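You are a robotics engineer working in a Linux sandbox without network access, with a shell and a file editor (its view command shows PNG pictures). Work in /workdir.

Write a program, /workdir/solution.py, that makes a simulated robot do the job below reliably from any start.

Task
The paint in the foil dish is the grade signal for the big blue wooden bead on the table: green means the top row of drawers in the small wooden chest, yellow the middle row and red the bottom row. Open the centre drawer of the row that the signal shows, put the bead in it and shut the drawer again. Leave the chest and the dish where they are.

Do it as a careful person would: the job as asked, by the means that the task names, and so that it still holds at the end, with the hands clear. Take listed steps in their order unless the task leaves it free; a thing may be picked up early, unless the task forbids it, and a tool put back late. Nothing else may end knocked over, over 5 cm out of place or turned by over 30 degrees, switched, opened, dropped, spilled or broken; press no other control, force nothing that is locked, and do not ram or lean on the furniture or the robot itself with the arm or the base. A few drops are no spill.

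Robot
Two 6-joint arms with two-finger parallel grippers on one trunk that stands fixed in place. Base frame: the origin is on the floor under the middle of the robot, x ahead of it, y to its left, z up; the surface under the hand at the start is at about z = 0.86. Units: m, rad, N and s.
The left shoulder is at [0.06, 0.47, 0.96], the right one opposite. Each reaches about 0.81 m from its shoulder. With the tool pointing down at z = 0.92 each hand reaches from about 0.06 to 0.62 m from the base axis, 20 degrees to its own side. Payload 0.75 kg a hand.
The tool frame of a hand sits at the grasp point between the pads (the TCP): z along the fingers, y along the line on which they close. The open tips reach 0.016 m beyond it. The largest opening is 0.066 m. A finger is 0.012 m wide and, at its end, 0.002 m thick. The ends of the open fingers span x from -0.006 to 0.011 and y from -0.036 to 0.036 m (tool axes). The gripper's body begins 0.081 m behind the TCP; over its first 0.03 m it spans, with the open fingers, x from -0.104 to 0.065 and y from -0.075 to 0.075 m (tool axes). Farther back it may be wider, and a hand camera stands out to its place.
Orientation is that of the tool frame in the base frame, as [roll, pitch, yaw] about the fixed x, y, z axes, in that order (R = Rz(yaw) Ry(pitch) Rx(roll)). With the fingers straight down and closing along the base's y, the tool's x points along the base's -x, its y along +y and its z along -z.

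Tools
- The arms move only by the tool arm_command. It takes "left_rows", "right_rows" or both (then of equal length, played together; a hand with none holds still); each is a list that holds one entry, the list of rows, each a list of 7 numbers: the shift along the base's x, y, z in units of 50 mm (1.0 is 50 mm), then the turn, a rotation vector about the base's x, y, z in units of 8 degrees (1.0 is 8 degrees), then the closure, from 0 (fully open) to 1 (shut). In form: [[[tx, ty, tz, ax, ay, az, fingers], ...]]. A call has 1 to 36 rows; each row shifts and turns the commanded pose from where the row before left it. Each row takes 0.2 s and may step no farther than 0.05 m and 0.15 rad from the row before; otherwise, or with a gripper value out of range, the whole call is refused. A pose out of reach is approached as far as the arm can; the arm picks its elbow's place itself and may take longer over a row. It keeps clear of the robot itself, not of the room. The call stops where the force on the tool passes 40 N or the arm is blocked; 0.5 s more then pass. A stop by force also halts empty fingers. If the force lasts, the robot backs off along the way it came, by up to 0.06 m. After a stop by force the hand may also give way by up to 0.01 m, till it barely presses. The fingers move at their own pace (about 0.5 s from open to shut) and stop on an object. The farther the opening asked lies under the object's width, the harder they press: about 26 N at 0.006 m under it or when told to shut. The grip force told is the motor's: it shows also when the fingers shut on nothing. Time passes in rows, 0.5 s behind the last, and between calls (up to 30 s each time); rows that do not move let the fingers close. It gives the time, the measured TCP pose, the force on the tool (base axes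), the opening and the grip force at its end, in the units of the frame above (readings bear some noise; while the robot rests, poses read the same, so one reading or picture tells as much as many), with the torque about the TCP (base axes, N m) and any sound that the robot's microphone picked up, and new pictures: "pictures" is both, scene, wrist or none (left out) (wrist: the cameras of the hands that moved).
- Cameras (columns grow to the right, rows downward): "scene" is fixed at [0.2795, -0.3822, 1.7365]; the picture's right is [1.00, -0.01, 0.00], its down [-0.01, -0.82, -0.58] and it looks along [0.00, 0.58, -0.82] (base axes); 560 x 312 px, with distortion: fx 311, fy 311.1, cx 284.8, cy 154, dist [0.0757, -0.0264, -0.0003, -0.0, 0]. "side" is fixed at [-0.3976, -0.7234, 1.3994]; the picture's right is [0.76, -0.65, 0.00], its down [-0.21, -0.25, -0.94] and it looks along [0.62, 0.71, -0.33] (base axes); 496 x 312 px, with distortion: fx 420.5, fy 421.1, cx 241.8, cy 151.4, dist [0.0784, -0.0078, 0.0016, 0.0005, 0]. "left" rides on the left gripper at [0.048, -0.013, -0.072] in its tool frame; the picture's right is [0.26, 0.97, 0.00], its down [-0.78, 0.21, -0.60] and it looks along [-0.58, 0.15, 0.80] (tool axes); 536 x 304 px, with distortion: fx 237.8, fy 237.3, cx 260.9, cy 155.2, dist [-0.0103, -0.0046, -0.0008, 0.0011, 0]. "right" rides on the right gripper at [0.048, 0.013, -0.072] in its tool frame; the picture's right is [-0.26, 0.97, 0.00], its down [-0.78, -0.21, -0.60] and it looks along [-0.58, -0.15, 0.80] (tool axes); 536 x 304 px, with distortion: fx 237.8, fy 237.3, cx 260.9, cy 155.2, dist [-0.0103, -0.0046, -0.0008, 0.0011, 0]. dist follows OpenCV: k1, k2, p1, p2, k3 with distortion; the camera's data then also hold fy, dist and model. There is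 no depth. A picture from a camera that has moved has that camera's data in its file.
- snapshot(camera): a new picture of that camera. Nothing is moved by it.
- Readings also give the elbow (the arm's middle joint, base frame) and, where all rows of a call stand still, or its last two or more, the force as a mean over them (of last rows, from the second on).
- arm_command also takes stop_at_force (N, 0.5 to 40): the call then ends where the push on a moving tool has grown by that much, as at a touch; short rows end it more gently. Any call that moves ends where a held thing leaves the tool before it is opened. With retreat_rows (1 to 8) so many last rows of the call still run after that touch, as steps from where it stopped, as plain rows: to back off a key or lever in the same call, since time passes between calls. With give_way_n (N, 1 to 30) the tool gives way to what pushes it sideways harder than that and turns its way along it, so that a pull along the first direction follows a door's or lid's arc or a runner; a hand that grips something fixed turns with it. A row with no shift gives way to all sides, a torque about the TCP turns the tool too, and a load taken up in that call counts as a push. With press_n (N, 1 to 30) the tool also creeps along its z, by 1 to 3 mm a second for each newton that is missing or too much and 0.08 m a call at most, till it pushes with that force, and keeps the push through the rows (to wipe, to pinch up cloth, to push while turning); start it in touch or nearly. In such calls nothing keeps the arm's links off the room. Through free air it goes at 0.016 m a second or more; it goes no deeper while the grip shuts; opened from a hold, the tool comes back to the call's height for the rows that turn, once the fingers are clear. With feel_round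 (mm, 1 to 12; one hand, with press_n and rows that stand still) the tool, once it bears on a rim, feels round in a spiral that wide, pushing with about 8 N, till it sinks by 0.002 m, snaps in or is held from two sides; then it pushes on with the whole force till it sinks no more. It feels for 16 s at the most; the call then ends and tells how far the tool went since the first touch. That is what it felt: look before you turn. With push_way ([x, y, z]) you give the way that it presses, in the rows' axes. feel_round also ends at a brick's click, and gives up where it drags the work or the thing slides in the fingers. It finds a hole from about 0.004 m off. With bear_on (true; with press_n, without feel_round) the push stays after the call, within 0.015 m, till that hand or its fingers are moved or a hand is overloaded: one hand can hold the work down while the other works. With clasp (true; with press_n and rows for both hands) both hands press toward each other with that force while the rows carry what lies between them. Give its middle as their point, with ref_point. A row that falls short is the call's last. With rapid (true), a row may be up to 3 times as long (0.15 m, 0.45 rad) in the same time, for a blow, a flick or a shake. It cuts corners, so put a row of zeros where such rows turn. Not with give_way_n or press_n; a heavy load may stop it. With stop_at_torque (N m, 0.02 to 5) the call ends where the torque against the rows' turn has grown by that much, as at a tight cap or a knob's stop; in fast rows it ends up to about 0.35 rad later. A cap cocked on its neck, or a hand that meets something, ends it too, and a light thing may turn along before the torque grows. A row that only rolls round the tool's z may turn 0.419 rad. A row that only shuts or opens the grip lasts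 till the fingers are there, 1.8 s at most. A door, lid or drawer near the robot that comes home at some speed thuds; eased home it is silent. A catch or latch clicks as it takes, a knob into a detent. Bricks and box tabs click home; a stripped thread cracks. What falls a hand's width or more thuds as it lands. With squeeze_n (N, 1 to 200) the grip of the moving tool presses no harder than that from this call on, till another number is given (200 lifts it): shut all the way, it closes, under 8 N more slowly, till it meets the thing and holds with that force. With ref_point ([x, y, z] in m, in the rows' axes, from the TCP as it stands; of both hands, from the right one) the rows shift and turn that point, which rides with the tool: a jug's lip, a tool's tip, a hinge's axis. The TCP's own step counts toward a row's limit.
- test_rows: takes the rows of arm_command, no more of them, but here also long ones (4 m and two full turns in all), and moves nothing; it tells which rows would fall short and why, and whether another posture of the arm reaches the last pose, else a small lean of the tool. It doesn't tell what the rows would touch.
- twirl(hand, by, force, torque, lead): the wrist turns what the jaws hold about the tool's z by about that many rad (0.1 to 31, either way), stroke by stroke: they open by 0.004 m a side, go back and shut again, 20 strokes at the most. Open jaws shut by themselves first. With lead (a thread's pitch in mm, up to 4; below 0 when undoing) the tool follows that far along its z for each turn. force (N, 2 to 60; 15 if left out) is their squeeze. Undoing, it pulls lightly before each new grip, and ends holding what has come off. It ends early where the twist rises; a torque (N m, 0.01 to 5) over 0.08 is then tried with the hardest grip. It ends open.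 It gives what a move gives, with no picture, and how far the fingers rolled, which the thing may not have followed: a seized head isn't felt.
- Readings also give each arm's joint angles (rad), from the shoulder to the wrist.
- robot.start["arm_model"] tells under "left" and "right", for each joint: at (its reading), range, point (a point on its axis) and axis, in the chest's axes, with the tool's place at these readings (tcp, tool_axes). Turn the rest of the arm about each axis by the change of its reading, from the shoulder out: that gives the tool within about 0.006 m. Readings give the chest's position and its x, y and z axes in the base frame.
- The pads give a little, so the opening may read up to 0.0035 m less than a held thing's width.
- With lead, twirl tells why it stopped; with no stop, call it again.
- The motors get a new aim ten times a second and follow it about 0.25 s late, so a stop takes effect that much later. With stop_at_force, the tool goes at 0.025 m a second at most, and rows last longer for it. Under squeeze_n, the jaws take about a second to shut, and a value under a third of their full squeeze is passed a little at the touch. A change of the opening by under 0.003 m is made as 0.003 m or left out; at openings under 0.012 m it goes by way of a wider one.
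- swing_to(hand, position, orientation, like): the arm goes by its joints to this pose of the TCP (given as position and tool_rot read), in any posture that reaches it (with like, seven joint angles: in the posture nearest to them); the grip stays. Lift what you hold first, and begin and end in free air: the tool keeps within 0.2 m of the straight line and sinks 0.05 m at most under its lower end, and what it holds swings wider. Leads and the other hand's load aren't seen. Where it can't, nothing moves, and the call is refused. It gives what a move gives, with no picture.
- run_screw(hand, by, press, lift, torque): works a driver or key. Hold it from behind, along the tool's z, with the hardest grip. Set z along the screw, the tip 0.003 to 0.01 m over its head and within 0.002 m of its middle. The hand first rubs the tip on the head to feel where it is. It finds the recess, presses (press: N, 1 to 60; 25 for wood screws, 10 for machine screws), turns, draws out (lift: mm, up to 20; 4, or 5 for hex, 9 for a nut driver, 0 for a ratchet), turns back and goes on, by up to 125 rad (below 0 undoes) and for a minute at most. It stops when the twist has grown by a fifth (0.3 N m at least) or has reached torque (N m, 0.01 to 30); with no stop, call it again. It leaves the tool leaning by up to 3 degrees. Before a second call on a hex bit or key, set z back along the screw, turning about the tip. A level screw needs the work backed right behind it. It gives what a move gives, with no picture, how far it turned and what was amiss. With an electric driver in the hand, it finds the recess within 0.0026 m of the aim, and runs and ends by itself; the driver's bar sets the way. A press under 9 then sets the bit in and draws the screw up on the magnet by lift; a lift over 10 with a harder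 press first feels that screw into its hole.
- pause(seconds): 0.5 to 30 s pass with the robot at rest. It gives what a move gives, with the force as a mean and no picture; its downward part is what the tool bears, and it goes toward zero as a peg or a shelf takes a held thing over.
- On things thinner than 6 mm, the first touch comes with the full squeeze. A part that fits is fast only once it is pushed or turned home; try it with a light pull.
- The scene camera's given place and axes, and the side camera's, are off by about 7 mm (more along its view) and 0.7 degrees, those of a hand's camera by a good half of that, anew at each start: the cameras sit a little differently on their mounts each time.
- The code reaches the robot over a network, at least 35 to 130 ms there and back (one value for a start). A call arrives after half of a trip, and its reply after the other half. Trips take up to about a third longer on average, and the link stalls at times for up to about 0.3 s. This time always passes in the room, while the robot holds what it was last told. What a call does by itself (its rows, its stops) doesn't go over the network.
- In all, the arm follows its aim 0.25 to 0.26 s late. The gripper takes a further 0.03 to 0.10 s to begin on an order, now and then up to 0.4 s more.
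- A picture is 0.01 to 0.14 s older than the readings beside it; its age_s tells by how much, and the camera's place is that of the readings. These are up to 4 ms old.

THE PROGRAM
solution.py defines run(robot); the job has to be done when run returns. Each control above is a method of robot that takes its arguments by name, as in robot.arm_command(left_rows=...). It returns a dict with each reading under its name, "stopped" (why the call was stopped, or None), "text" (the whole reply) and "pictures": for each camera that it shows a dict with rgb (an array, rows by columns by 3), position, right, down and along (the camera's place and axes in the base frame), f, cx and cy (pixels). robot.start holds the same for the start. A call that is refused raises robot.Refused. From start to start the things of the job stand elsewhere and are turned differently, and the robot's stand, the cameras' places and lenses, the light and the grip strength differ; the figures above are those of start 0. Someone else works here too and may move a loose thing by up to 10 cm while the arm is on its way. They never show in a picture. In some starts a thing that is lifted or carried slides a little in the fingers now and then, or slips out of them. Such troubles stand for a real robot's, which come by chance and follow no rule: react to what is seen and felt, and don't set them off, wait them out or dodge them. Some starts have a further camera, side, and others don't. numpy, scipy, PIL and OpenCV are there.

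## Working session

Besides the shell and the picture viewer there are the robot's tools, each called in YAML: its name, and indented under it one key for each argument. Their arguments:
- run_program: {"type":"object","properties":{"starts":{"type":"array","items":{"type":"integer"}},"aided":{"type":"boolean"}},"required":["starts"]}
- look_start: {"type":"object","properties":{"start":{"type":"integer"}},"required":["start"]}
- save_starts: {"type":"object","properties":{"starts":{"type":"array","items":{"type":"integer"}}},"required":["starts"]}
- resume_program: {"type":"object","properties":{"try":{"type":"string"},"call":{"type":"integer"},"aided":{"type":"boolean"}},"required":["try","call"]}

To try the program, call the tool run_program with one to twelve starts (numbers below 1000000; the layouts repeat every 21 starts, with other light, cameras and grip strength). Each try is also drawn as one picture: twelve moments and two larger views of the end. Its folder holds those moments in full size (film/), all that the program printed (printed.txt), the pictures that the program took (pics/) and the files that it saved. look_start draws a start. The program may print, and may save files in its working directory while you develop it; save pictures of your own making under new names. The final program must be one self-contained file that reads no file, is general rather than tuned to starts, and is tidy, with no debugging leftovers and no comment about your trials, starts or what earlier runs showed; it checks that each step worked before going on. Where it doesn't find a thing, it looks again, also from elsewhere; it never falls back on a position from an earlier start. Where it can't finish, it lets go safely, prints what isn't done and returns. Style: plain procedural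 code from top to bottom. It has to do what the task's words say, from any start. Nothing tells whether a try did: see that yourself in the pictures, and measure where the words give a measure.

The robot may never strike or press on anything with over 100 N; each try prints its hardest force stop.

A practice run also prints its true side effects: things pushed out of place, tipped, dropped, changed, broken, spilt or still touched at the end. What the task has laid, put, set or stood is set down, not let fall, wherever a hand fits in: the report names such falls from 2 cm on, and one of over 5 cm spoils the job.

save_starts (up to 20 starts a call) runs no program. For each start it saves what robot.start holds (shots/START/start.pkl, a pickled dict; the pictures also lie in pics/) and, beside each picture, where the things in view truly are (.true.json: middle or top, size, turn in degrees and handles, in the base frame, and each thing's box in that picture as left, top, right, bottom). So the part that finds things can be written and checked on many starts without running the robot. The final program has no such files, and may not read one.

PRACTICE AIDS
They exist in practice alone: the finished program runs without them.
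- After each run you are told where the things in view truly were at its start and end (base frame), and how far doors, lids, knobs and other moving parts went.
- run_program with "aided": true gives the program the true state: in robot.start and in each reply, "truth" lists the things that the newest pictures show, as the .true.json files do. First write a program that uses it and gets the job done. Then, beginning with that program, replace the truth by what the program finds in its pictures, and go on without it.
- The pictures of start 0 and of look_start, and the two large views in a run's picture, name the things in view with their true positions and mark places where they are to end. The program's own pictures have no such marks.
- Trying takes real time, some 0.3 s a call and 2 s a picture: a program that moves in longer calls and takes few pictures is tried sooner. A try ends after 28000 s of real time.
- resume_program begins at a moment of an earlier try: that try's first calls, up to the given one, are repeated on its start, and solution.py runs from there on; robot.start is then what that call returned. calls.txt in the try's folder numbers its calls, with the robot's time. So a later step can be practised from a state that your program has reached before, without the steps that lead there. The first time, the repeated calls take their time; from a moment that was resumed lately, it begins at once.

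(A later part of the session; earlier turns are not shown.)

```bash
cd /workdir && cat build.sh && wc -l src/*.py && cat src/a_head.py src/b_cam.py src/c_chest.py
```

```text
#!/bin/sh
# build.sh [extra dev files]
cd /workdir && cat src/*.py "$@" > solution.py && python -c "import ast;ast.parse(open('solution.py').read())" && wc -l solution.py
  108 src/a_head.py
   83 src/b_cam.py
  198 src/c_chest.py
  109 src/d_things.py
  170 src/e_plan.py
  131 src/f_move.py
  394 src/g_steps.py
 1193 total
"""Put the blue bead into the centre drawer of the row that the paint in the dish shows.

The chest frame has its origin on the table under the middle of the chest's front,
x into the chest, y to the left and z up. Lengths are in metres.
"""
from types import SimpleNamespace

import cv2
import numpy as np
from scipy.ndimage import binary_fill_holes, map_coordinates
from scipy.optimize import least_squares
from scipy.spatial.transform import Rotation

TABLE_Z = 0.86
HANDS = ("left", "right")
SIDE = {"left": 1.0, "right": -1.0}
ROW_OF_COLOUR = {"red": 0, "yellow": 1, "green": 2}
PAINT_HUES = {"red": (358, 22), "yellow": (49, 23), "green": (125, 49)}

# The things of the job.
CHEST_DEPTH, CHEST_WIDTH, CHEST_HEIGHT = 0.150, 0.378, 0.198
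CELLS = [(column, row) for column in (-1, 0, 1) for row in range(3)]
COLUMN_PITCH = 0.124
ROW_Z = (0.035, 0.099, 0.163)
LABEL_WIDTH, LABEL_HEIGHT, LABEL_RISE = 0.060, 0.016, 0.0135
GAP_WIDTH, GAP_HEIGHT = 0.117, 0.057
DRAWER_TRAVEL, DRAWER_PULL, DRAWER_PANEL = 0.110, 0.103, 0.008
DRAWER_INSIDE, DRAWER_FLOOR, DRAWER_CELL = 0.104, 0.024, 0.004
KNOB_OUT, KNOB_DROP, KNOB_RADIUS = 0.014, 0.010, 0.008
BEAD_RADIUS, BEAD_HALF_HEIGHT, BEAD_LOOKS = 0.010, 0.008, 0.0098
BEAD_Z = TABLE_Z + BEAD_HALF_HEIGHT
DISH_RADIUS, DISH_HEIGHT, PAINT_RADIUS = 0.062, 0.024, 0.045

# The hand, in its tool frame. FINGER_OUTLINE is the open fingertip as the hand's camera sees it.
FINGER_OUTLINE = np.array([[-0.013, 0.036, -0.015], [-0.002, 0.033, 0.016],
                           [0.008, 0.0332, 0.016], [0.013, 0.046, -0.010]])
BEAD_GRIP, KNOB_GRIP = np.array([0.003, 0.0, 0.0105]), np.array([0.003, 0.0, 0.007])
FULL_OPENING, PICK_OPENING, RELEASE_OPENING = 0.066, 0.046, 0.032
PICK_HOVER, PLACE_HOVER = 0.08, 0.09
SHOULDER = np.array([0.06, 0.47, 0.96])
ARM_LINK, ARM_REACH, WRIST_BACK = 0.303, 0.585, 0.20
DOWN = np.diag([-1.0, 1.0, -1.0])
# The shoulder's friction makes a rising hand hang about this much lower than a sinking one.
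SLACK = np.array([0.0, 0.0, 0.02])

# Places to look from (x, y, lean, direction of the lean), for the left hand; mirrored for the right.
STATIONS = ((0.25, 0.42, 4, 0), (0.21, 0.23, 15, 0), (0.17, 0.10, 2, -25), (0.24, 0.32, 20, -50), (0.26, 0.50, 15, 25))
STATION_Z = 1.16
# Places (chest frame) and leans from which a hand sees the whole front.
FRONT_SPOTS = (((-0.225, 0.0, 0.23), 35), ((-0.25, 0.0, 0.25), 33), ((-0.22, 0.04, 0.26), 28), ((-0.22, -0.04, 0.26), 28))


class Unfinished(Exception):
    """A step that could not be done."""


# ---------------------------------------------------------------- geometry

def turn(vector):
    return Rotation.from_rotvec(vector).as_matrix()


def turn_vector(matrix):
    return Rotation.from_matrix(matrix).as_rotvec()


def about_z(angle):
    return turn([0.0, 0.0, angle])


def unit(vectors):
    return vectors / np.linalg.norm(vectors, axis=-1, keepdims=True)


def grid(*axes):
    return np.stack(np.meshgrid(*axes, indexing="ij"), -1)


def attitude(lean=0.0, toward=0.0, yaw=0.0):
    """Tool axes (degrees): fingers down and turned by yaw, then leant toward a heading."""
    lean, toward, yaw = np.radians([lean, toward, yaw])
    return turn(lean * np.array([np.sin(toward), -np.cos(toward), 0.0])) @ about_z(yaw) @ DOWN


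def lean_and_yaw(hand, axes):
    """Splits tool axes into a lean (rotation vector) and a yaw within the wrist's range."""
    axis = np.cross([0.0, 0.0, -1.0], axes[:, 2])
    sine = np.linalg.norm(axis)
    lean = axis * np.arctan2(sine, -axes[2, 2]) / max(sine, 1e-9)
    flat = turn(-lean) @ axes @ DOWN
    middle = -SIDE[hand] * np.radians(50)
    yaw = (np.arctan2(flat[1, 0], flat[0, 0]) - middle + np.pi) % (2 * np.pi) - np.pi + middle
    return np.array([lean[0], lean[1], yaw])


def attitudes_between(hand, first, last, shares):
    start, end = lean_and_yaw(hand, first), lean_and_yaw(hand, last)
    return np.array([turn([x, y, 0.0]) @ about_z(yaw) @ DOWN for x, y, yaw in start + np.outer(shares, end - start)])


def to_base(state, points):
    return state.origin + np.asarray(points) @ about_z(state.heading).T


def to_chest(state, points):
    return (points - state.origin) @ about_z(state.heading)


# ---------------------------------------------------------------- cameras

def make_view(picture, place, axes):
    return SimpleNamespace(
        rgb=picture["rgb"].astype(np.float32), place=place, axes=axes,
        focal=np.array([picture["f"], picture.get("fy", picture["f"])]),
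        centre=np.array([picture["cx"], picture["cy"]]),
        dist=np.array(picture.get("dist", np.zeros(5)), float))


def reported_view(picture):
    axes = np.array([picture["right"], picture["down"], picture["along"]]).T
    return make_view(picture, np.array(picture["position"]), turn(turn_vector(axes)))


def moved_view(view, place, axes):
    return SimpleNamespace(**{**vars(view), "place": place, "axes": axes})


def project(view, points):
    """Pixels of points; those behind the camera or far to its side land outside the picture."""
    local = (points - view.place) @ view.axes
    depth = np.maximum(local[..., 2], 1e-6)
    x, y = np.clip(local[..., 0] / depth, -1.6, 1.6), np.clip(local[..., 1] / depth, -1.6, 1.6)
    k1, k2, p1, p2, k3 = view.dist
    r2 = x * x + y * y
    gain = 1 + r2 * (k1 + r2 * (k2 + r2 * k3))
    bent = np.stack([x * gain + 2 * p1 * x * y + p2 * (r2 + 2 * x * x),
                     y * gain + 2 * p2 * x * y + p1 * (r2 + 2 * y * y)], -1)
    return np.where((local[..., 2] > 1e-3)[..., None], bent * view.focal + view.centre, -1000.0)


def rays(view, pixels):
    flat = ((np.asarray(pixels, float) - view.centre) / view.focal).reshape(-1, 1, 2)
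    flat = cv2.undistortPoints(flat, np.eye(3), view.dist).reshape(-1, 2)
    return unit(np.c_[flat, np.ones(len(flat))]) @ view.axes.T


def sample(image, pixels, outside=0.0):
    return map_coordinates(image, [pixels[..., 1], pixels[..., 0]], order=1, cval=outside)


def outline_samples(view, points, tangents):
    """Pixels of outline points and the unit normals to the outline there."""
    pixels = project(view, points)
    along = project(view, points + 1e-4 * unit(tangents)) - pixels
    along /= np.maximum(np.linalg.norm(along, axis=-1, keepdims=True), 1e-9)
    return pixels, np.stack([along[..., 1], -along[..., 0]], -1)


def hue_saturation_value(view):
    hsv = cv2.cvtColor(cv2.GaussianBlur(view.rgb, (0, 0), 0.8), cv2.COLOR_RGB2HSV)
    return hsv[..., 0], hsv[..., 1], hsv[..., 2]


def ramp(values, low, high):
    return np.clip((values - low) / (high - low), 0.0, 1.0)


def fit_mount(views):
    """The camera's true place in the tool frame, from the dark outline of the open fingers."""
    points, tangents = [], []
    for side in (1, -1):
        corners = FINGER_OUTLINE * [1, side, 1]
        for first, shares in ((0, np.linspace(0, 0.95, 12)), (1, np.linspace(0.2, 0.8, 6)),
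                              (2, np.linspace(0.05, 1, 12))):
            edge = corners[first + 1] - corners[first]
            points += [corners[first] + share * edge for share in shares]
            tangents += [side * edge] * len(shares)
    points = np.array(points)
    normals = outline_samples(views[0], points, np.array(tangents))[1]
    images = [np.sqrt(cv2.GaussianBlur(view.rgb.max(2), (0, 0), 0.7)) for view in views]
    shift = np.zeros(3)
    for span, count, gap in ((0.018, 25, 3.0), (0.0024, 13, 1.2), (0.0006, 7, 1.0)):
        shifts = shift + grid(*[np.linspace(-span, span, count)] * 3).reshape(-1, 3)
        pixels = project(views[0], points - shifts[:, None])
        contrast = sum(np.tanh((sample(image, pixels + gap * normals)
                                - sample(image, pixels - gap * normals)) / 4).mean(1)
                       for image in images)
        shift = shifts[contrast.argmax()]
    return views[0].place + shift


# ---------------------------------------------------------------- seeing the chest

def find_chest(views):
    """The chest's rough origin and heading: the box that looks most like wood in all views; None if none does."""
    cell = 0.01
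    xs, ys = np.arange(0.15, 1.0, cell), np.arange(-0.8, 0.8, cell)
    points = grid(xs, ys, TABLE_Z + np.linspace(0.015, CHEST_HEIGHT - 0.01, 8))
    votes = np.zeros(points.shape[:2], np.float32)
    for view in views:
        hue, saturation, value = hue_saturation_value(view)
        wood = ramp(hue, 20, 27) * ramp(hue, 66, 58) * ramp(saturation, 0.25, 0.45)
        wood = cv2.morphologyEx(wood, cv2.MORPH_CLOSE, np.ones((13, 13)))
        unknown = ramp(saturation * value, 30, 15) * np.maximum(ramp(value, 75, 50), ramp(value, 235, 250))
        votes += sample((3 * wood - 2) * (1 - unknown), project(view, points)).mean(2)
    offsets = grid(*[np.arange(-22, 23) * cell] * 2)
    found = []
    for yaw in np.radians(np.arange(-75, 76, 3)):
        local = np.abs(offsets @ about_z(yaw)[:2, :2])
        box = (ramp(local[..., 0] - CHEST_DEPTH / 2, cell / 2, -cell / 2)
               * ramp(local[..., 1] - CHEST_WIDTH / 2, cell / 2, -cell / 2))
        score = cv2.filter2D(votes, -1, box / box.sum(), borderType=cv2.BORDER_CONSTANT)
        i, j = np.unravel_index(score.argmax(), score.shape)
        origin = np.array([xs[i], ys[j], TABLE_Z]) - about_z(yaw)[:, 0] * CHEST_DEPTH / 2
        found.append((score[i, j], origin, yaw))
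    score, origin, yaw = max(found, key=lambda item: item[0])
    return (origin, yaw) if score > 0 else None


def whiteness(view):
    """High on the paper labels, lit or shaded; low on wood and on the dark fingers."""
    return np.clip(view.rgb[..., 2] / (view.rgb[..., 0] + 40), 0.3, 0.8)


def outlines(cells, width, height, rise):
    """Points and tangents round a rectangle on each (column, row) cell of the front."""
    corners = np.array([[0, -1, -1], [0, 1, -1], [0, 1, 1], [0, -1, 1], [0, -1, -1]]) * [0, width / 2, height / 2]
    points, tangents = [], []
    for column, row in cells:
        middle = np.array([0.0, column * COLUMN_PITCH, ROW_Z[row] + rise])
        for start, end, count, margin in zip(corners, corners[1:], (10, 4, 10, 4), (0.06, 0.25) * 2):
            points += [middle + start + share * (end - start) for share in np.linspace(margin, 1 - margin, count)]
            tangents += [end - start] * count
    return np.array(points), np.array(tangents)


def label_response(view, lines, outward):
    """How clearly paper meets wood at each pixel of the lines, going outward."""
    blue = np.sqrt(cv2.GaussianBlur(view.rgb[..., 2], (0, 0), 0.6))
    white = cv2.GaussianBlur(whiteness(view), (0, 0), 0.6)
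    inside, beyond = sample(white, lines - 2 * outward, np.nan), sample(white, lines + 2 * outward, np.nan)
    red = sample(view.rgb[..., 0], lines + 2 * outward) / (1 + sample(view.rgb[..., 0], lines - 2 * outward))
    paper_on_wood = (inside - beyond > 0.08) & (inside > 0.45) & (red > 0.4)
    return (sample(blue, lines - 0.75 * outward) - sample(blue, lines + 0.75 * outward)) * paper_on_wood / 0.3


def gap_response(view, lines, outward):
    """How clearly a dark gap runs through wood at each pixel of the lines."""
    red = np.log(cv2.GaussianBlur(view.rgb[..., 0], (0, 0), 0.6) + 10)
    flanks = np.minimum(sample(red, lines - 3 * outward), sample(red, lines + 3 * outward))
    return (flanks - sample(red, lines)) * (flanks > np.log(50)) / 0.15


def find_edges(view, points, tangents, response, reach):
    """The strongest response within reach pixels of each outline point, and which are clear."""
    pixels, normals = outline_samples(view, points, tangents)
    steps = np.arange(-reach, reach + 0.01, 0.25)
    strength = response(view, pixels[:, None] + steps[:, None] * normals[:, None], normals[:, None])
    best = strength.argmax(1)
    found = (strength.max(1) > 1) & (best > 0) & (best < len(steps) - 1)
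    return pixels + steps[best][:, None] * normals, normals, found


def align_front(view, cells, spread):
    """Poses within spread of a view's (chest frame) from which the front's pattern matches best."""
    cell = 0.002
    ys, zs = np.arange(-0.19, 0.19, cell), np.arange(0.0, 0.2, cell)
    front = grid(ys, zs)
    labels, gaps = np.zeros((2, len(ys), len(zs)), np.float32)
    for column, row in cells:
        offset = front - [column * COLUMN_PITCH, ROW_Z[row]]
        away = (np.abs(offset - [0, LABEL_RISE]) - [LABEL_WIDTH / 2, LABEL_HEIGHT / 2]).max(-1)
        paper, border = away < 0, np.abs(away - 0.005) < 0.004
        labels += paper / paper.sum() - border / border.sum()
        line = ramp(np.abs((np.abs(offset) - [GAP_WIDTH / 2, GAP_HEIGHT / 2]).max(-1)), 0.004, 0.0)
        gaps += line / line.sum()
    gaps -= cv2.GaussianBlur(gaps, (0, 0), 5)
    pad = int(spread / cell)
    wide = grid([0.0], ys[0] + np.arange(-pad, len(ys) + pad) * cell,
                zs[0] + np.arange(-pad, len(zs) + pad) * cell)[0]
    red = np.log(cv2.GaussianBlur(view.rgb[..., 0], (0, 0), 0.7) + 10)
    closed = cv2.morphologyEx(red, cv2.MORPH_CLOSE, np.ones((7, 7)))
    dark = cv2.GaussianBlur(ramp(closed - red, 0.08, 0.3) * (closed > np.log(50)), (0, 0), 1.0)
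    white, middle = whiteness(view), np.array([0.0, 0.0, ROW_Z[1]])
    matches = []
    for depth, roll, yaw in grid(*[np.linspace(-1, 1, n) for n in (5, 5, 3)]).reshape(-1, 3) * spread:
        twist = turn([1.3 * roll, 0.0, 1.6 * yaw])
        place = middle + twist @ (view.place - middle) + [0.45 * depth, 0, 0]
        pixels = project(moved_view(view, place, twist @ view.axes), wide)
        score = (cv2.matchTemplate(sample(white, pixels, 0.4).astype(np.float32), labels, cv2.TM_CCORR)
                 + cv2.matchTemplate(sample(dark, pixels).astype(np.float32), gaps, cv2.TM_CCORR) * 2)
        i, j = np.unravel_index(score.argmax(), score.shape)
        matches.append((score[i, j], place - np.array([0, i - pad, j - pad]) * cell, twist @ view.axes))
    return [moved_view(view, place, axes) for _, place, axes in sorted(matches, key=lambda match: -match[0])]


def refine_front(start, view, cells, spread):
    """Draws a pose onto the labels' edges and the gaps; its support is the number of their points that fit."""
    labels = outlines(cells, LABEL_WIDTH, LABEL_HEIGHT, LABEL_RISE)
    gaps = outlines(cells, GAP_WIDTH, GAP_HEIGHT, 0.0)
    points = np.r_[labels[0], gaps[0]]
    on_label = np.arange(len(points)) < len(labels[0])

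    def pose(change):
        return moved_view(view, start.place + change[:3], turn(change[3:6]) @ start.axes)

    def misfit(change):
        moved = pose(change)
        misses = ((project(moved, points) - edges) * normals).sum(1) + change[6] * on_label
        drift = np.r_[(moved.place - view.place) / (0.5 * spread),
                      turn_vector(moved.axes @ view.axes.T) / (1.5 * spread), change[6]]
        return np.r_[misses * found, 0.5 * drift]

    change = np.zeros(7)
    for reach, gap_reach in ((6.0, 0.0), (5.0, 4.0), (3.0, 4.0), (2.5, 3.0), (2.0, 2.0)):
        edges, normals, found = map(np.concatenate, zip(
            find_edges(pose(change), *labels, label_response, reach),
            find_edges(pose(change), *gaps, gap_response, gap_reach)))
        change = least_squares(misfit, change, loss="cauchy", f_scale=reach / 4,
                               x_scale=[0.001] * 3 + [0.005] * 3 + [1]).x
    fits = found & (np.abs(misfit(change)[:len(points)]) < 0.9)
    fitted = pose(change)
    fitted.support = fits.sum() if fits[on_label].sum() >= 30 else 0
    return fitted


def fit_front(view, cells, spread):
    """A view (chest frame) with the true pose that the front shows it to have; None if in doubt."""
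    fits = [refine_front(start, view, cells, spread) for start in [view] + align_front(view, cells, spread)[:3]]
    best = max(fits, key=lambda fit: fit.support)
    return best if best.support >= 70 else None


def settle_repeats(view, cells):
    """Tries a fit a whole drawer off each way, as the pattern repeats: the best, and its lead in support."""
    steps = grid([0.0], (-1, 0, 1), (-1, 0, 1)).reshape(-1, 3) * [0.0, COLUMN_PITCH, ROW_Z[1] - ROW_Z[0]]
    starts = [moved_view(view, view.place + step, view.axes) for step in steps]
    fits = sorted((refine_front(start, start, cells, 0.07) for start in starts), key=lambda fit: -fit.support)
    return fits[0], fits[0].support - fits[1].support


def drawer_out(view, row):
    """How far the centre drawer of a row stands out, from its label in a fitted view; None if unseen."""
    points, tangents = outlines([(0, row)], LABEL_WIDTH, LABEL_HEIGHT, LABEL_RISE)
    outs = np.arange(-0.004, DRAWER_TRAVEL + 0.005, 0.00025)
    pixels, normals = outline_samples(view, points - outs[:, None, None] * [1, 0, 0], tangents)
    strength = label_response(view, pixels, normals)
    best = np.sqrt(np.clip(strength, 0, None)).mean(1).argmax()
    return outs[best] if np.mean(strength[best] > 1) > 0.5 else None


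def drawer_cells(view, row, out, beyond=0.0):
    """Cells that fill the open part of a drawer (chest frame): their middles, pixels and which are in sight."""
    floor, rim = ROW_Z[row] - DRAWER_FLOOR, ROW_Z[row] + GAP_HEIGHT / 2
    points = grid(np.arange(DRAWER_PANEL - out + 0.003, beyond, DRAWER_CELL),
                  np.arange(-0.048, 0.049, DRAWER_CELL), np.arange(floor + 0.001, rim - 0.008, DRAWER_CELL))
    at_rim = points + (view.place - points) * (rim - points[..., 2:]) / (view.place[2] - points[..., 2:])
    pixels = project(view, points)
    seen = ((at_rim[..., 0] > DRAWER_PANEL - out + 0.002) & (np.abs(at_rim[..., 1]) < DRAWER_INSIDE / 2 + 0.004)
            & (sample(view.rgb.max(2), pixels) > 35))
    return points, pixels, seen


def see_contents(views, row, out):
    """Boxes on what stands in the drawer: from its floor up to where a view shows bare wood."""
    bare, covered = False, False
    for view in views:
        points, pixels, seen = drawer_cells(view, row, out)
        hue, saturation, _ = hue_saturation_value(view)
        wood_hue = np.median(hue[(saturation > 0.4) & (np.abs(hue - 35) < 20)])
        wood = (hue > wood_hue - 18) & (hue < wood_hue + 9) & (saturation > 0.33)
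        wood = cv2.morphologyEx(wood.astype(np.uint8), cv2.MORPH_OPEN, np.ones((5, 5)))
        is_wood = sample(wood.astype(np.float32), pixels) > 0.5
        bare, covered = bare | (seen & is_wood), covered | (seen & ~is_wood)
    filled = np.cumprod(~bare, 2).astype(bool)
    levels = filled.sum(2) * (filled & covered)[..., :3].any(2)
    return [(points[i, j, 0] - DRAWER_CELL / 2, points[i, j, levels[i, j] - 1] + DRAWER_CELL / 2)
            for i, j in np.argwhere(levels)]


def blue_in_drawer(views, row):
    """For each cell of the open drawer's floor, whether a view shows blue just above it."""
    blue = False
    for view in views:
        _, pixels, seen = drawer_cells(view, row, DRAWER_PULL, 0.03)
        blue = blue | ((sample(blueness(view), pixels) > 0.2) & seen)[..., 1:5].any(2)
    return blue
```

```bash
cd /workdir && cat src/d_things.py src/e_plan.py src/f_move.py
```

```text
# ---------------------------------------------------------------- seeing the bead and the dish

def blueness(view):
    rgb = cv2.GaussianBlur(view.rgb, (0, 0), 0.7)
    other = rgb[..., :2].max(2)
    return (rgb[..., 2] - other) / (rgb[..., 2] + other + 20)


def fit_ball(view, blue, direction, size):
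    """Fits a circle to a blue spot: its direction, angular radius and the share of it that fits.

    The lower edge counts little where the table mirrors the spot right below it.
    """
    angles = np.linspace(0, 2 * np.pi, 36, endpoint=False)
    terms = np.c_[np.ones(36), np.cos(angles), np.sin(angles)]
    trust = np.where((np.sin(angles) < -0.7) & (direction[2] > -0.6), 0.2, 1.0)
    pixel = 1 / view.focal[0]
    for spread in (0.6, 0.4, 0.3):
        across = unit(np.cross(direction, [1e-6, 0.0, 1.0]))
        plane = np.array([across, np.cross(across, direction)])
        spokes = terms[:, 1:] @ plane
        radii = size * (1 + np.linspace(-spread, spread, 41))
        points = view.place + direction + radii[:, None] * spokes[:, None]
        inner, outer = (sample(blue, project(view, points + way * 1.2 * pixel * spokes[:, None]), np.nan)
                        for way in (-1, 1))
        drop = np.nan_to_num(inner - outer)
        edge, sharp = radii[drop.argmax(1)], ramp(drop.max(1), 0.05, 0.15)
        gaps = np.zeros(36)
        for _ in range(6):
            weights = trust * (sharp + 1e-3) / (1 + gaps ** 2)
            circle = np.linalg.lstsq(terms * weights[:, None], edge * weights, rcond=None)[0]
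            gaps = (edge - terms @ circle) / (0.1 * size + 0.3 * pixel)
        direction, size = unit(direction + circle[1:] @ plane), max(circle[0], pixel)
    inner, outer = (sample(blue, project(view, view.place + direction + radius * spokes), np.nan)
                    for radius in (0.65 * size, 1.2 * size + 2 * pixel))
    fits = sharp * (np.abs(gaps) < 1.3) * (inner > 0.15) * (outer < 0.4 * inner)
    return direction, size - 0.65 * pixel, np.average(fits, weights=trust)


def sight_beads(view):
    """Blue balls of the bead's size on the table, placed both by their size and by the table's height."""
    blue = blueness(view)
    mask = binary_fill_holes(blue > 0.2).astype(np.uint8)
    depth = cv2.GaussianBlur(cv2.distanceTransform(mask, cv2.DIST_L2, 5), (0, 0), 0.7)
    sightings = []
    for row, column in np.argwhere((depth > 1.0) & (depth >= cv2.dilate(depth, np.ones((9, 9))))):
        direction = rays(view, [column, row])[0]
        size = (depth[row, column] + 0.5) / view.focal[0] * (direction @ view.axes[:, 2])
        direction, size, roundness = fit_ball(view, blue, direction, size)
        by_size = BEAD_LOOKS * np.hypot(1, size) / size
        slope = max(-direction[2], 0.01)
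        by_table = (view.place[2] - BEAD_Z) / slope
        misfit = abs(by_size - by_table) / (0.02 / slope + 0.2 * by_size)
        if roundness > 0.6 and misfit < 1 and max(by_size, by_table) < 1.6:
            sightings.append(SimpleNamespace(by_size=view.place + by_size * direction, roundness=roundness,
                                             by_table=view.place + by_table * direction, misfit=misfit))
    return sightings


def find_bead(views, allowed):
    """The allowed place on the table where the views agree best on a bead; None if they leave doubt."""
    sightings = [(index, sighting.by_table, ramp(sighting.roundness, 0.78, 0.92) * ramp(sighting.misfit, 1.0, 0.6)
                  * (1.0 if np.linalg.norm(sighting.by_table - view.place) < 0.6 else 0.6))
                 for index, view in enumerate(views) for sighting in sight_beads(view) if allowed(sighting.by_table)]
    best_vote, best = 0.75, None
    for _, place, _ in sightings:
        near = [sighting for sighting in sightings if np.linalg.norm(sighting[1] - place) < 0.05]
        vote = sum(max(weight for index, _, weight in near if index == view) for view in {item[0] for item in near})
        if vote > best_vote:
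            best_vote, best = vote, np.average([item[1] for item in near], 0, [item[2] for item in near])
    return best


def find_dish(views):
    """The paint's colour and the dish's place: a disc of one colour in a glittering rim."""
    cell = 0.004
    points = grid(np.arange(0.1, 1.0, cell), np.arange(-0.85, 0.85, cell), [TABLE_Z + 0.01])[:, :, 0]
    offsets = grid(*[np.arange(-18, 19) * cell] * 2)
    radius = np.linalg.norm(offsets, axis=-1)
    sector = np.floor(np.arctan2(offsets[..., 1], offsets[..., 0]) / (np.pi / 4)) % 8
    paint, rim = (radius > 0.015) & (radius < 0.04), (radius > 0.053) & (radius < 0.068)

    def mean_over(image, mask):
        return cv2.filter2D(image, -1, (mask / mask.sum()).astype(np.float32))

    def weakest_sectors(scores):
        return np.sort(scores, 0)[:3].mean(0)

    votes = {colour: 0.0 for colour in PAINT_HUES}
    for view in views:
        pixels = project(view, points)
        hue, saturation, value = hue_saturation_value(view)
        grey = np.log(view.rgb.min(2) + 20)
        glitter = sample(np.abs(grey - cv2.GaussianBlur(grey, (0, 0), 1.5)), pixels)
        foil = ramp(weakest_sectors([mean_over(glitter, rim & (sector == k)) for k in range(8)]), 0.01, 0.05)
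        for colour, (middle, width) in PAINT_HUES.items():
            match = sample(ramp(np.abs((hue - middle + 180) % 360 - 180), width + 4, width - 4)
                           * ramp(saturation, 0.12, 0.25) * ramp(value, 45, 75), pixels)
            pale = sample(saturation * value, pixels) * match
            disc = weakest_sectors([mean_over(match, paint & (sector == k))
                                    - mean_over(pale, rim & (sector == k)) / (mean_over(pale, paint) + 1)
                                    for k in range(8)])
            spot = cv2.dilate(ramp(disc, 0.3, 0.8) * foil, np.ones((9, 9)))
            votes[colour] = votes[colour] + cv2.GaussianBlur(spot, (0, 0), 2)
    ranked = sorted(votes, key=lambda colour: -votes[colour].max())
    best, second = votes[ranked[0]], votes[ranked[1]]
    if best.max() < 0.7 + second.max():
        return None
    return ranked[0], points[np.unravel_index(best.argmax(), best.shape)]
# ---------------------------------------------------------------- planning

def hand_balls(hand, opening):
    """The hand's shape as balls in the tool frame, one (x, y, z, radius) to a row; narrow fingers hold the bead."""
    rods = [((-0.02, 0, -0.115), (-0.06, 0, -0.12), 0.02), ((0, 0, -0.14), (0, 0, -WRIST_BACK), 0.042),
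            ((0.025, -0.008 * SIDE[hand], -0.085), (0.053, -0.013 * SIDE[hand], -0.078), 0.014)]
    if opening <= RELEASE_OPENING:
        rods.append((BEAD_GRIP, BEAD_GRIP, BEAD_RADIUS))
    for side in (1, -1):
        rods += [((0.014 * side, -0.062, -0.087), (0.014 * side, 0.062, -0.087), 0.015),
                 ((-0.096, 0.009 * side, -0.108), (-0.075, 0.009 * side, -0.12), 0.019)]
        for tip_x, root_x in ((-0.001, -0.021), (0.007, 0.021)):
            pad = side * opening / 2
            tip, knuckle = (tip_x, pad + 0.001 * side, 0.015), (0.85 * root_x, pad + 0.018 * side)
            rods += [(tip, (root_x, pad + 0.007 * side, -0.04), 0.0015),
                     (tip, (0.85 * root_x, pad + 0.025 * side, -0.038), 0.0015),
                     ((*knuckle, -0.045), (*knuckle, -0.07), 0.008)]
    return np.array([[*middle, radius] for start, end, radius in rods
                     for middle in np.linspace(start, end, int(np.linalg.norm(np.subtract(end, start))
                                                               / max(0.008, radius)) + 2)])


def box_round(middle, half):
    return np.subtract(middle, half), np.add(middle, half)


def obstacles(state, out):
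    """Boxes (chest frame) round the dish, the chest, its knobs and the drawer when it stands out so far."""
    height, wall = ROW_Z[state.row], (GAP_WIDTH + DRAWER_INSIDE) / 4
    boxes = [((0, -CHEST_WIDTH / 2, 0), (CHEST_DEPTH, CHEST_WIDTH / 2, CHEST_HEIGHT)),
             box_round(to_chest(state, state.dish), (DISH_RADIUS + 0.005, DISH_RADIUS + 0.005, DISH_HEIGHT / 2)),
             box_round((DRAWER_PANEL / 2 - out, 0, height), (DRAWER_PANEL / 2, GAP_WIDTH / 2, GAP_HEIGHT / 2))]
    boxes += [box_round((-out / 2, y, height - 0.002), (out / 2, GAP_WIDTH / 2 - wall, GAP_HEIGHT / 2 - 0.002))
              for y in (wall, -wall)]
    boxes += [box_round((-KNOB_RADIUS - out * (cell == (0, state.row)), cell[0] * COLUMN_PITCH,
                         ROW_Z[cell[1]] - KNOB_DROP), KNOB_RADIUS) for cell in CELLS]
    return boxes


def solid_obstacles(state, out):
    """The same, with the drawer's inside and the space under it closed to the hand."""
    rim = ROW_Z[state.row] + GAP_HEIGHT / 2
    return obstacles(state, out) + [((-out, -GAP_WIDTH / 2, 0), (0, GAP_WIDTH / 2, rim))]


def room(state, balls, places, axes, boxes):
    """For each pose, the hand's least distance to the boxes and, but for the fingers, to the table."""
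    points = to_chest(state, places[:, None] + balls[:, :3] @ axes.transpose(0, 2, 1))
    x, y, z = np.moveaxis(points, -1, 0).astype(np.float32)
    squares = np.where(balls[:, 2] < -0.03, np.maximum(z, 0) ** 2, np.float32(1))
    for low, high in np.array(boxes, np.float32):
        squares = np.minimum(squares, (x - x.clip(low[0], high[0])) ** 2 + (y - y.clip(low[1], high[1])) ** 2
                             + (z - z.clip(low[2], high[2])) ** 2)
    return (np.sqrt(squares) - balls[:, 3]).min(1)


def reachable(hand, places, axes, stretch=0.0):
    """Whether the wrist gets to each pose without being bent too far."""
    wrist = places - WRIST_BACK * axes[:, :, 2] - SHOULDER * [1, SIDE[hand], 1]
    distance, level = np.linalg.norm(wrist, axis=1), np.linalg.norm(wrist[:, :2], axis=1)
    pitch = np.arctan2(wrist[:, 2], level) - np.arccos(np.minimum(distance / (2 * ARM_LINK), 1))
    forearm = np.c_[wrist[:, :2] * (np.cos(pitch) / level)[:, None], np.sin(pitch)]
    roll = (axes[:, :2, 1] * wrist[:, 1::-1] * [-1, 1]).sum(1) / level
    return ((distance < ARM_REACH + stretch) & (level > 0.15)
            & ((forearm * axes[:, :, 2]).sum(1) > -0.52) & (roll > -0.9))


def choose_pose(state, hand, places, axes, costs, opening, boxes, hover, least, enough):
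    """The pose whose room, on the way in from its hover too, best repays its cost; None if all lack room."""
    balls = hand_balls(hand, opening)
    order = np.argsort(costs, kind="stable")
    order = order[(reachable(hand, places, axes) & reachable(hand, places - hover * axes[:, :, 2], axes))[order]]
    best = None
    for first in range(0, len(order), 200):
        chunk = order[first:first + 200]
        rooms = np.full(len(chunk), enough)
        for back in np.linspace(0, hover, int(hover / 0.015) + 1):
            rooms = np.minimum(rooms, room(state, balls, places[chunk] - back * axes[chunk, :, 2], axes[chunk], boxes))
            hopeful = (rooms >= least) & (rooms - costs[chunk] > (best.score if best else -np.inf))
            chunk, rooms = chunk[hopeful], rooms[hopeful]
        if len(chunk):
            scores = rooms - costs[chunk]
            index = chunk[scores.argmax()]
            best = SimpleNamespace(hand=hand, place=places[index], axes=axes[index], score=scores.max())
    return best


def attitudes(state, leans, towards, twists):
    """All attitudes of these leans, directions from the chest's heading and twists against that direction."""
    lean, toward, twist = grid(leans, towards, twists).reshape(-1, 3).T
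    toward = toward + np.degrees(state.heading)
    return np.array([attitude(*angles) for angles in zip(lean, toward, toward + twist)])


def degrees_from(axes, preferred):
    return np.degrees(Rotation.from_matrix(axes @ preferred.T).magnitude())


def plan_look(state, hand, spot, lean):
    """A free pose at a spot of the chest frame, facing the chest and leaning toward it by about so much."""
    axes = attitudes(state, lean + np.arange(0, 36, 4), np.arange(-90, 91, 10), np.arange(-90, 91, 10))
    forward = np.degrees(np.arcsin(axes[:, :, 2] @ about_z(state.heading)[:, 0]))
    costs = 0.0002 * (degrees_from(axes, about_z(state.heading) @ attitude(lean)) + np.abs(forward - lean))
    return choose_pose(state, hand, np.tile(to_base(state, spot), (len(axes), 1)), axes, costs, FULL_OPENING,
                       solid_obstacles(state, state.out), 0.0, 0.012, 0.025)


def plan_knob(state, hand, outs):
    """The attitude in which the hand follows the knob through these places of the drawer."""
    for toward, lean in grid(np.degrees(state.heading) + np.array([0, -10, 10, -20, 20]), (56, 50, 62)).reshape(-1, 2):
        axes = np.tile(attitude(lean, toward, toward), (len(outs), 1, 1))
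        places = np.array([knob_place(state, out) for out in outs]) - axes @ KNOB_GRIP
        if reachable(hand, places, axes).all():
            return SimpleNamespace(places=places, axes=axes)
    return None


def knob_place(state, out):
    return to_base(state, [-KNOB_OUT - out, 0.0, ROW_Z[state.row] - KNOB_DROP])


def plan_pick(state, hand, bead, out, least=0.012, lean=10.0):
    """A grip on a bead on the table, with level fingertips, while the drawer stands out so far."""
    axes = attitudes(state, np.arange(0, 52, 3), np.arange(-120, 121, 10), (-30, -15, -8, 0, 8, 15, 30))
    axes = axes[np.abs(axes[:, 2, 1]) < 0.1]
    costs = (0.0003 * np.abs(np.degrees(np.arccos(-axes[:, 2, 2].clip(-1, 1))) - lean)
             + 0.02 * np.abs(axes[:, 2, 1]) + 0.00002 * degrees_from(axes, DOWN))
    return choose_pose(state, hand, bead - axes @ BEAD_GRIP, axes, costs, PICK_OPENING,
                       solid_obstacles(state, out), PICK_HOVER, least, 0.03)


def plan_release(state, hand, out, contents):
    """Where in the drawer the hand lets the bead go: low, and clear of the chest and the contents."""
    axes = attitudes(state, np.arange(0, 41, 4), np.arange(-75, 76, 15), np.arange(-60, 61, 15))
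    axes = axes[np.abs(axes[:, 2, 1]) < 0.35]
    axes = np.r_[axes, axes @ about_z(np.pi)]
    depths = np.arange(out - DRAWER_PANEL - BEAD_RADIUS - 0.005, 0.025, -0.004)
    spots = grid(-depths, (0.0, 0.018, -0.018), (0.003, 0.006, 0.01, 0.015, 0.022, 0.03, 0.04)).reshape(-1, 3)
    costs = np.add.outer(0.6 * spots[:, 2] + 0.02 * np.abs(spots[:, 1]),
                         0.00003 * degrees_from(axes, about_z(state.heading) @ attitude(20)))
    beads = to_base(state, spots + [0, 0, ROW_Z[state.row] - DRAWER_FLOOR + BEAD_HALF_HEIGHT])
    return choose_pose(state, hand, (beads[:, None] - axes @ BEAD_GRIP).reshape(-1, 3),
                       np.tile(axes, (len(spots), 1, 1)), costs.ravel(), RELEASE_OPENING,
                       obstacles(state, out) + contents, PLACE_HOVER, 0.004, 0.012)


def plan_way(state, hand, start, end):
    """The shortest way between two poses that keeps clear, by corners above and behind its ends."""
    balls, boxes = hand_balls(hand, opening_of(state, hand)), solid_obstacles(state, state.out)
    ends, end_axes = map(np.array, zip(start, end))
    end_rooms = room(state, balls, ends, end_axes, boxes) - 0.003
    detours = grid((0.0, -0.05, -0.11), (0.0,), (0.0, 0.04, 0.09, 0.15, 0.22)).reshape(-1, 3)
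    detours = detours @ about_z(state.heading).T
    ways = np.array([[start[0], start[0] + first, end[0] + last, end[0]] for first in detours for last in detours])
    axes = np.r_[[start[1]] * 10, attitudes_between(hand, start[1], end[1], np.linspace(0, 1, 30)), [end[1]] * 10]
    best_score, best = -np.inf, None
    for way in ways[np.argsort(np.linalg.norm(np.diff(ways, axis=1), axis=2).sum(1), kind="stable")]:
        places = np.concatenate([np.linspace(way[leg], way[leg + 1], count) for leg, count in enumerate((10, 30, 10))])
        rooms = room(state, balls, places, axes, boxes)
        wanted = np.minimum((end_rooms + 0.2 * np.linalg.norm(places[:, None] - ends, axis=2)).min(1), 0.03)
        score = min((rooms - wanted).min(), 0.0) - 0.01 * (~reachable(hand, places + SLACK, axes, 0.015)).any()
        if score > best_score and rooms.min() > min(end_rooms.min(), 0.008):
            best_score, best = score, way
        if best_score == 0:
            break
    if best is None:
        raise Unfinished("the hand has no clear way")
    return [(best[1], start[1]), (best[2], end[1]), end]


# ---------------------------------------------------------------- moving

def read_pose(state, hand):
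    return (np.array(state.reading[f"{hand}_position"]),
            Rotation.from_euler("xyz", state.reading[f"{hand}_tool_rot"]).as_matrix())


def true_pose(state, hand):
    """The hand's reading, less the error that its camera last showed it to have."""
    place, axes = read_pose(state, hand)
    return place - state.shift[hand], state.twist[hand].T @ axes


def opening_of(state, hand):
    return state.reading[f"{hand}_width"]


def send(state, hand, rows, **options):
    """Plays rows; says whether they ran to their end."""
    for first in range(0, len(rows), 36):
        state.reading = state.robot.arm_command(**{f"{hand}_rows": [rows[first:first + 36]]}, **options)
        if state.reading["stopped"] or "out of reach" in state.reading["text"]:
            state.aim[hand] = read_pose(state, hand)
            return False
    return True


def command(state, hand, poses, step):
    """Leads the hand's commanded pose straight from each of the poses to the next."""
    rows = []
    for place, axes in poses:
        start, before = state.aim[hand]
        swing = lean_and_yaw(hand, axes) - lean_and_yaw(hand, before)
        sweep = np.linalg.norm(swing[:2]) + abs(swing[2])
        count = int(np.ceil(max(np.linalg.norm(place - start) / step, sweep / 0.14) - 1e-6))
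        for now in attitudes_between(hand, before, axes, np.linspace(0, 1, count + 1)[1:]):
            rows.append([*((place - start) / count / 0.05).tolist(),
                         *(np.degrees(turn_vector(now @ before.T)) / 8).tolist(), state.closure[hand]])
            before = now
        state.aim[hand] = (place, axes)
    return send(state, hand, rows)


def move(state, hand, poses, step=0.03):
    """Moves the hand through true poses, as nearly as its soft joints follow."""
    return command(state, hand, [(place + state.shift[hand], state.twist[hand] @ axes) for place, axes in poses], step)


def nudge(state, hand, by, step=0.01):
    place, axes = state.aim[hand]
    return command(state, hand, [(place + by, axes)], step)


def back_off(state, hand, by):
    """Draws the hand back, after a lift that takes up the shoulder's slack so that the fingers don't dip."""
    place, axes = state.aim[hand]
    command(state, hand, [(place + 0.6 * SLACK, axes), (place + SLACK + by, axes)], 0.012)


def travel(state, hand, place, axes):
    """Takes the hand to a true pose on a clear way, aiming higher by the slack until it is there."""
    way = plan_way(state, hand, true_pose(state, hand), (place, axes))
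    return move(state, hand, [(corner + SLACK, corner_axes) for corner, corner_axes in way] + way[-1:])


def settle(state, hand, place, within=0.0015, tries=6):
    """Eases the hand to a true place, taking up what the soft joints leave of the way; gives the miss."""
    miss, stuck_low = place - true_pose(state, hand)[0], False
    for _ in range(tries):
        strain = np.minimum(state.aim[hand][0] - read_pose(state, hand)[0], [np.inf, np.inf, 0.0])
        if (np.linalg.norm(miss) < within or np.linalg.norm(strain) > 0.018
                or not nudge(state, hand, 0.85 * miss + 0.2 * SLACK * stuck_low)):
            break
        before, miss = miss, place - true_pose(state, hand)[0]
        stuck_low = miss[2] > max(0.8 * before[2], 0.002)
    return np.linalg.norm(place - true_pose(state, hand)[0])


def set_fingers(state, hand, opening):
    closure = float(1 - opening / FULL_OPENING)
    if closure != state.closure[hand]:
        state.closure[hand] = closure
        send(state, hand, [[0.0] * 6 + [closure]] * 2)


def holds(state, hand):
    """Whether the shut fingers stand on something as wide as the bead or a knob."""
    return state.closure[hand] == 1 and 0.011 < opening_of(state, hand) < 0.024


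def look(state, hand):
    """Lets the hand come to rest and takes a picture with its camera."""
    send(state, hand, [[0.0] * 6 + [state.closure[hand]]], pictures="wrist")
    place, axes = true_pose(state, hand)
    return make_view(state.reading["pictures"][hand], place + axes @ state.mount[hand][0],
                     axes @ state.mount[hand][1])


def fixed_views(state):
    return [reported_view(state.robot.snapshot(camera=name)["pictures"][name])
            for name in ("scene", "side") if name in state.robot.start["pictures"]]


def station(hand, index):
    """The poses high over the table from which a hand looks round; the first is its resting place."""
    x, y, lean, toward = STATIONS[index]
    return np.array([x, y * SIDE[hand], STATION_Z]), attitude(lean, toward * SIDE[hand], toward * SIDE[hand])


def rest(state, hand):
    if np.linalg.norm(true_pose(state, hand)[0] - station(hand, 0)[0]) > 0.05:
        travel(state, hand, *station(hand, 0))


def take_over(state, hand):
    """Gives a hand the space before the chest."""
    rest(state, HANDS[hand == "left"])


def new_state(robot):
    state = SimpleNamespace(robot=robot, reading=robot.start, aim={}, closure={}, mount={}, shift={}, twist={},
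                            origin=None, heading=None, dish=None, row=None, out=0.0,
                            bead=None, bead_seen=True, bead_inside=False, grip=None)
    for hand in HANDS:
        place, axes = state.aim[hand] = read_pose(state, hand)
        camera = reported_view(robot.start["pictures"][hand])
        state.mount[hand] = (axes.T @ (camera.place - place), axes.T @ camera.axes)
        state.closure[hand], state.shift[hand], state.twist[hand] = 0.0, np.zeros(3), np.eye(3)
    return state
```

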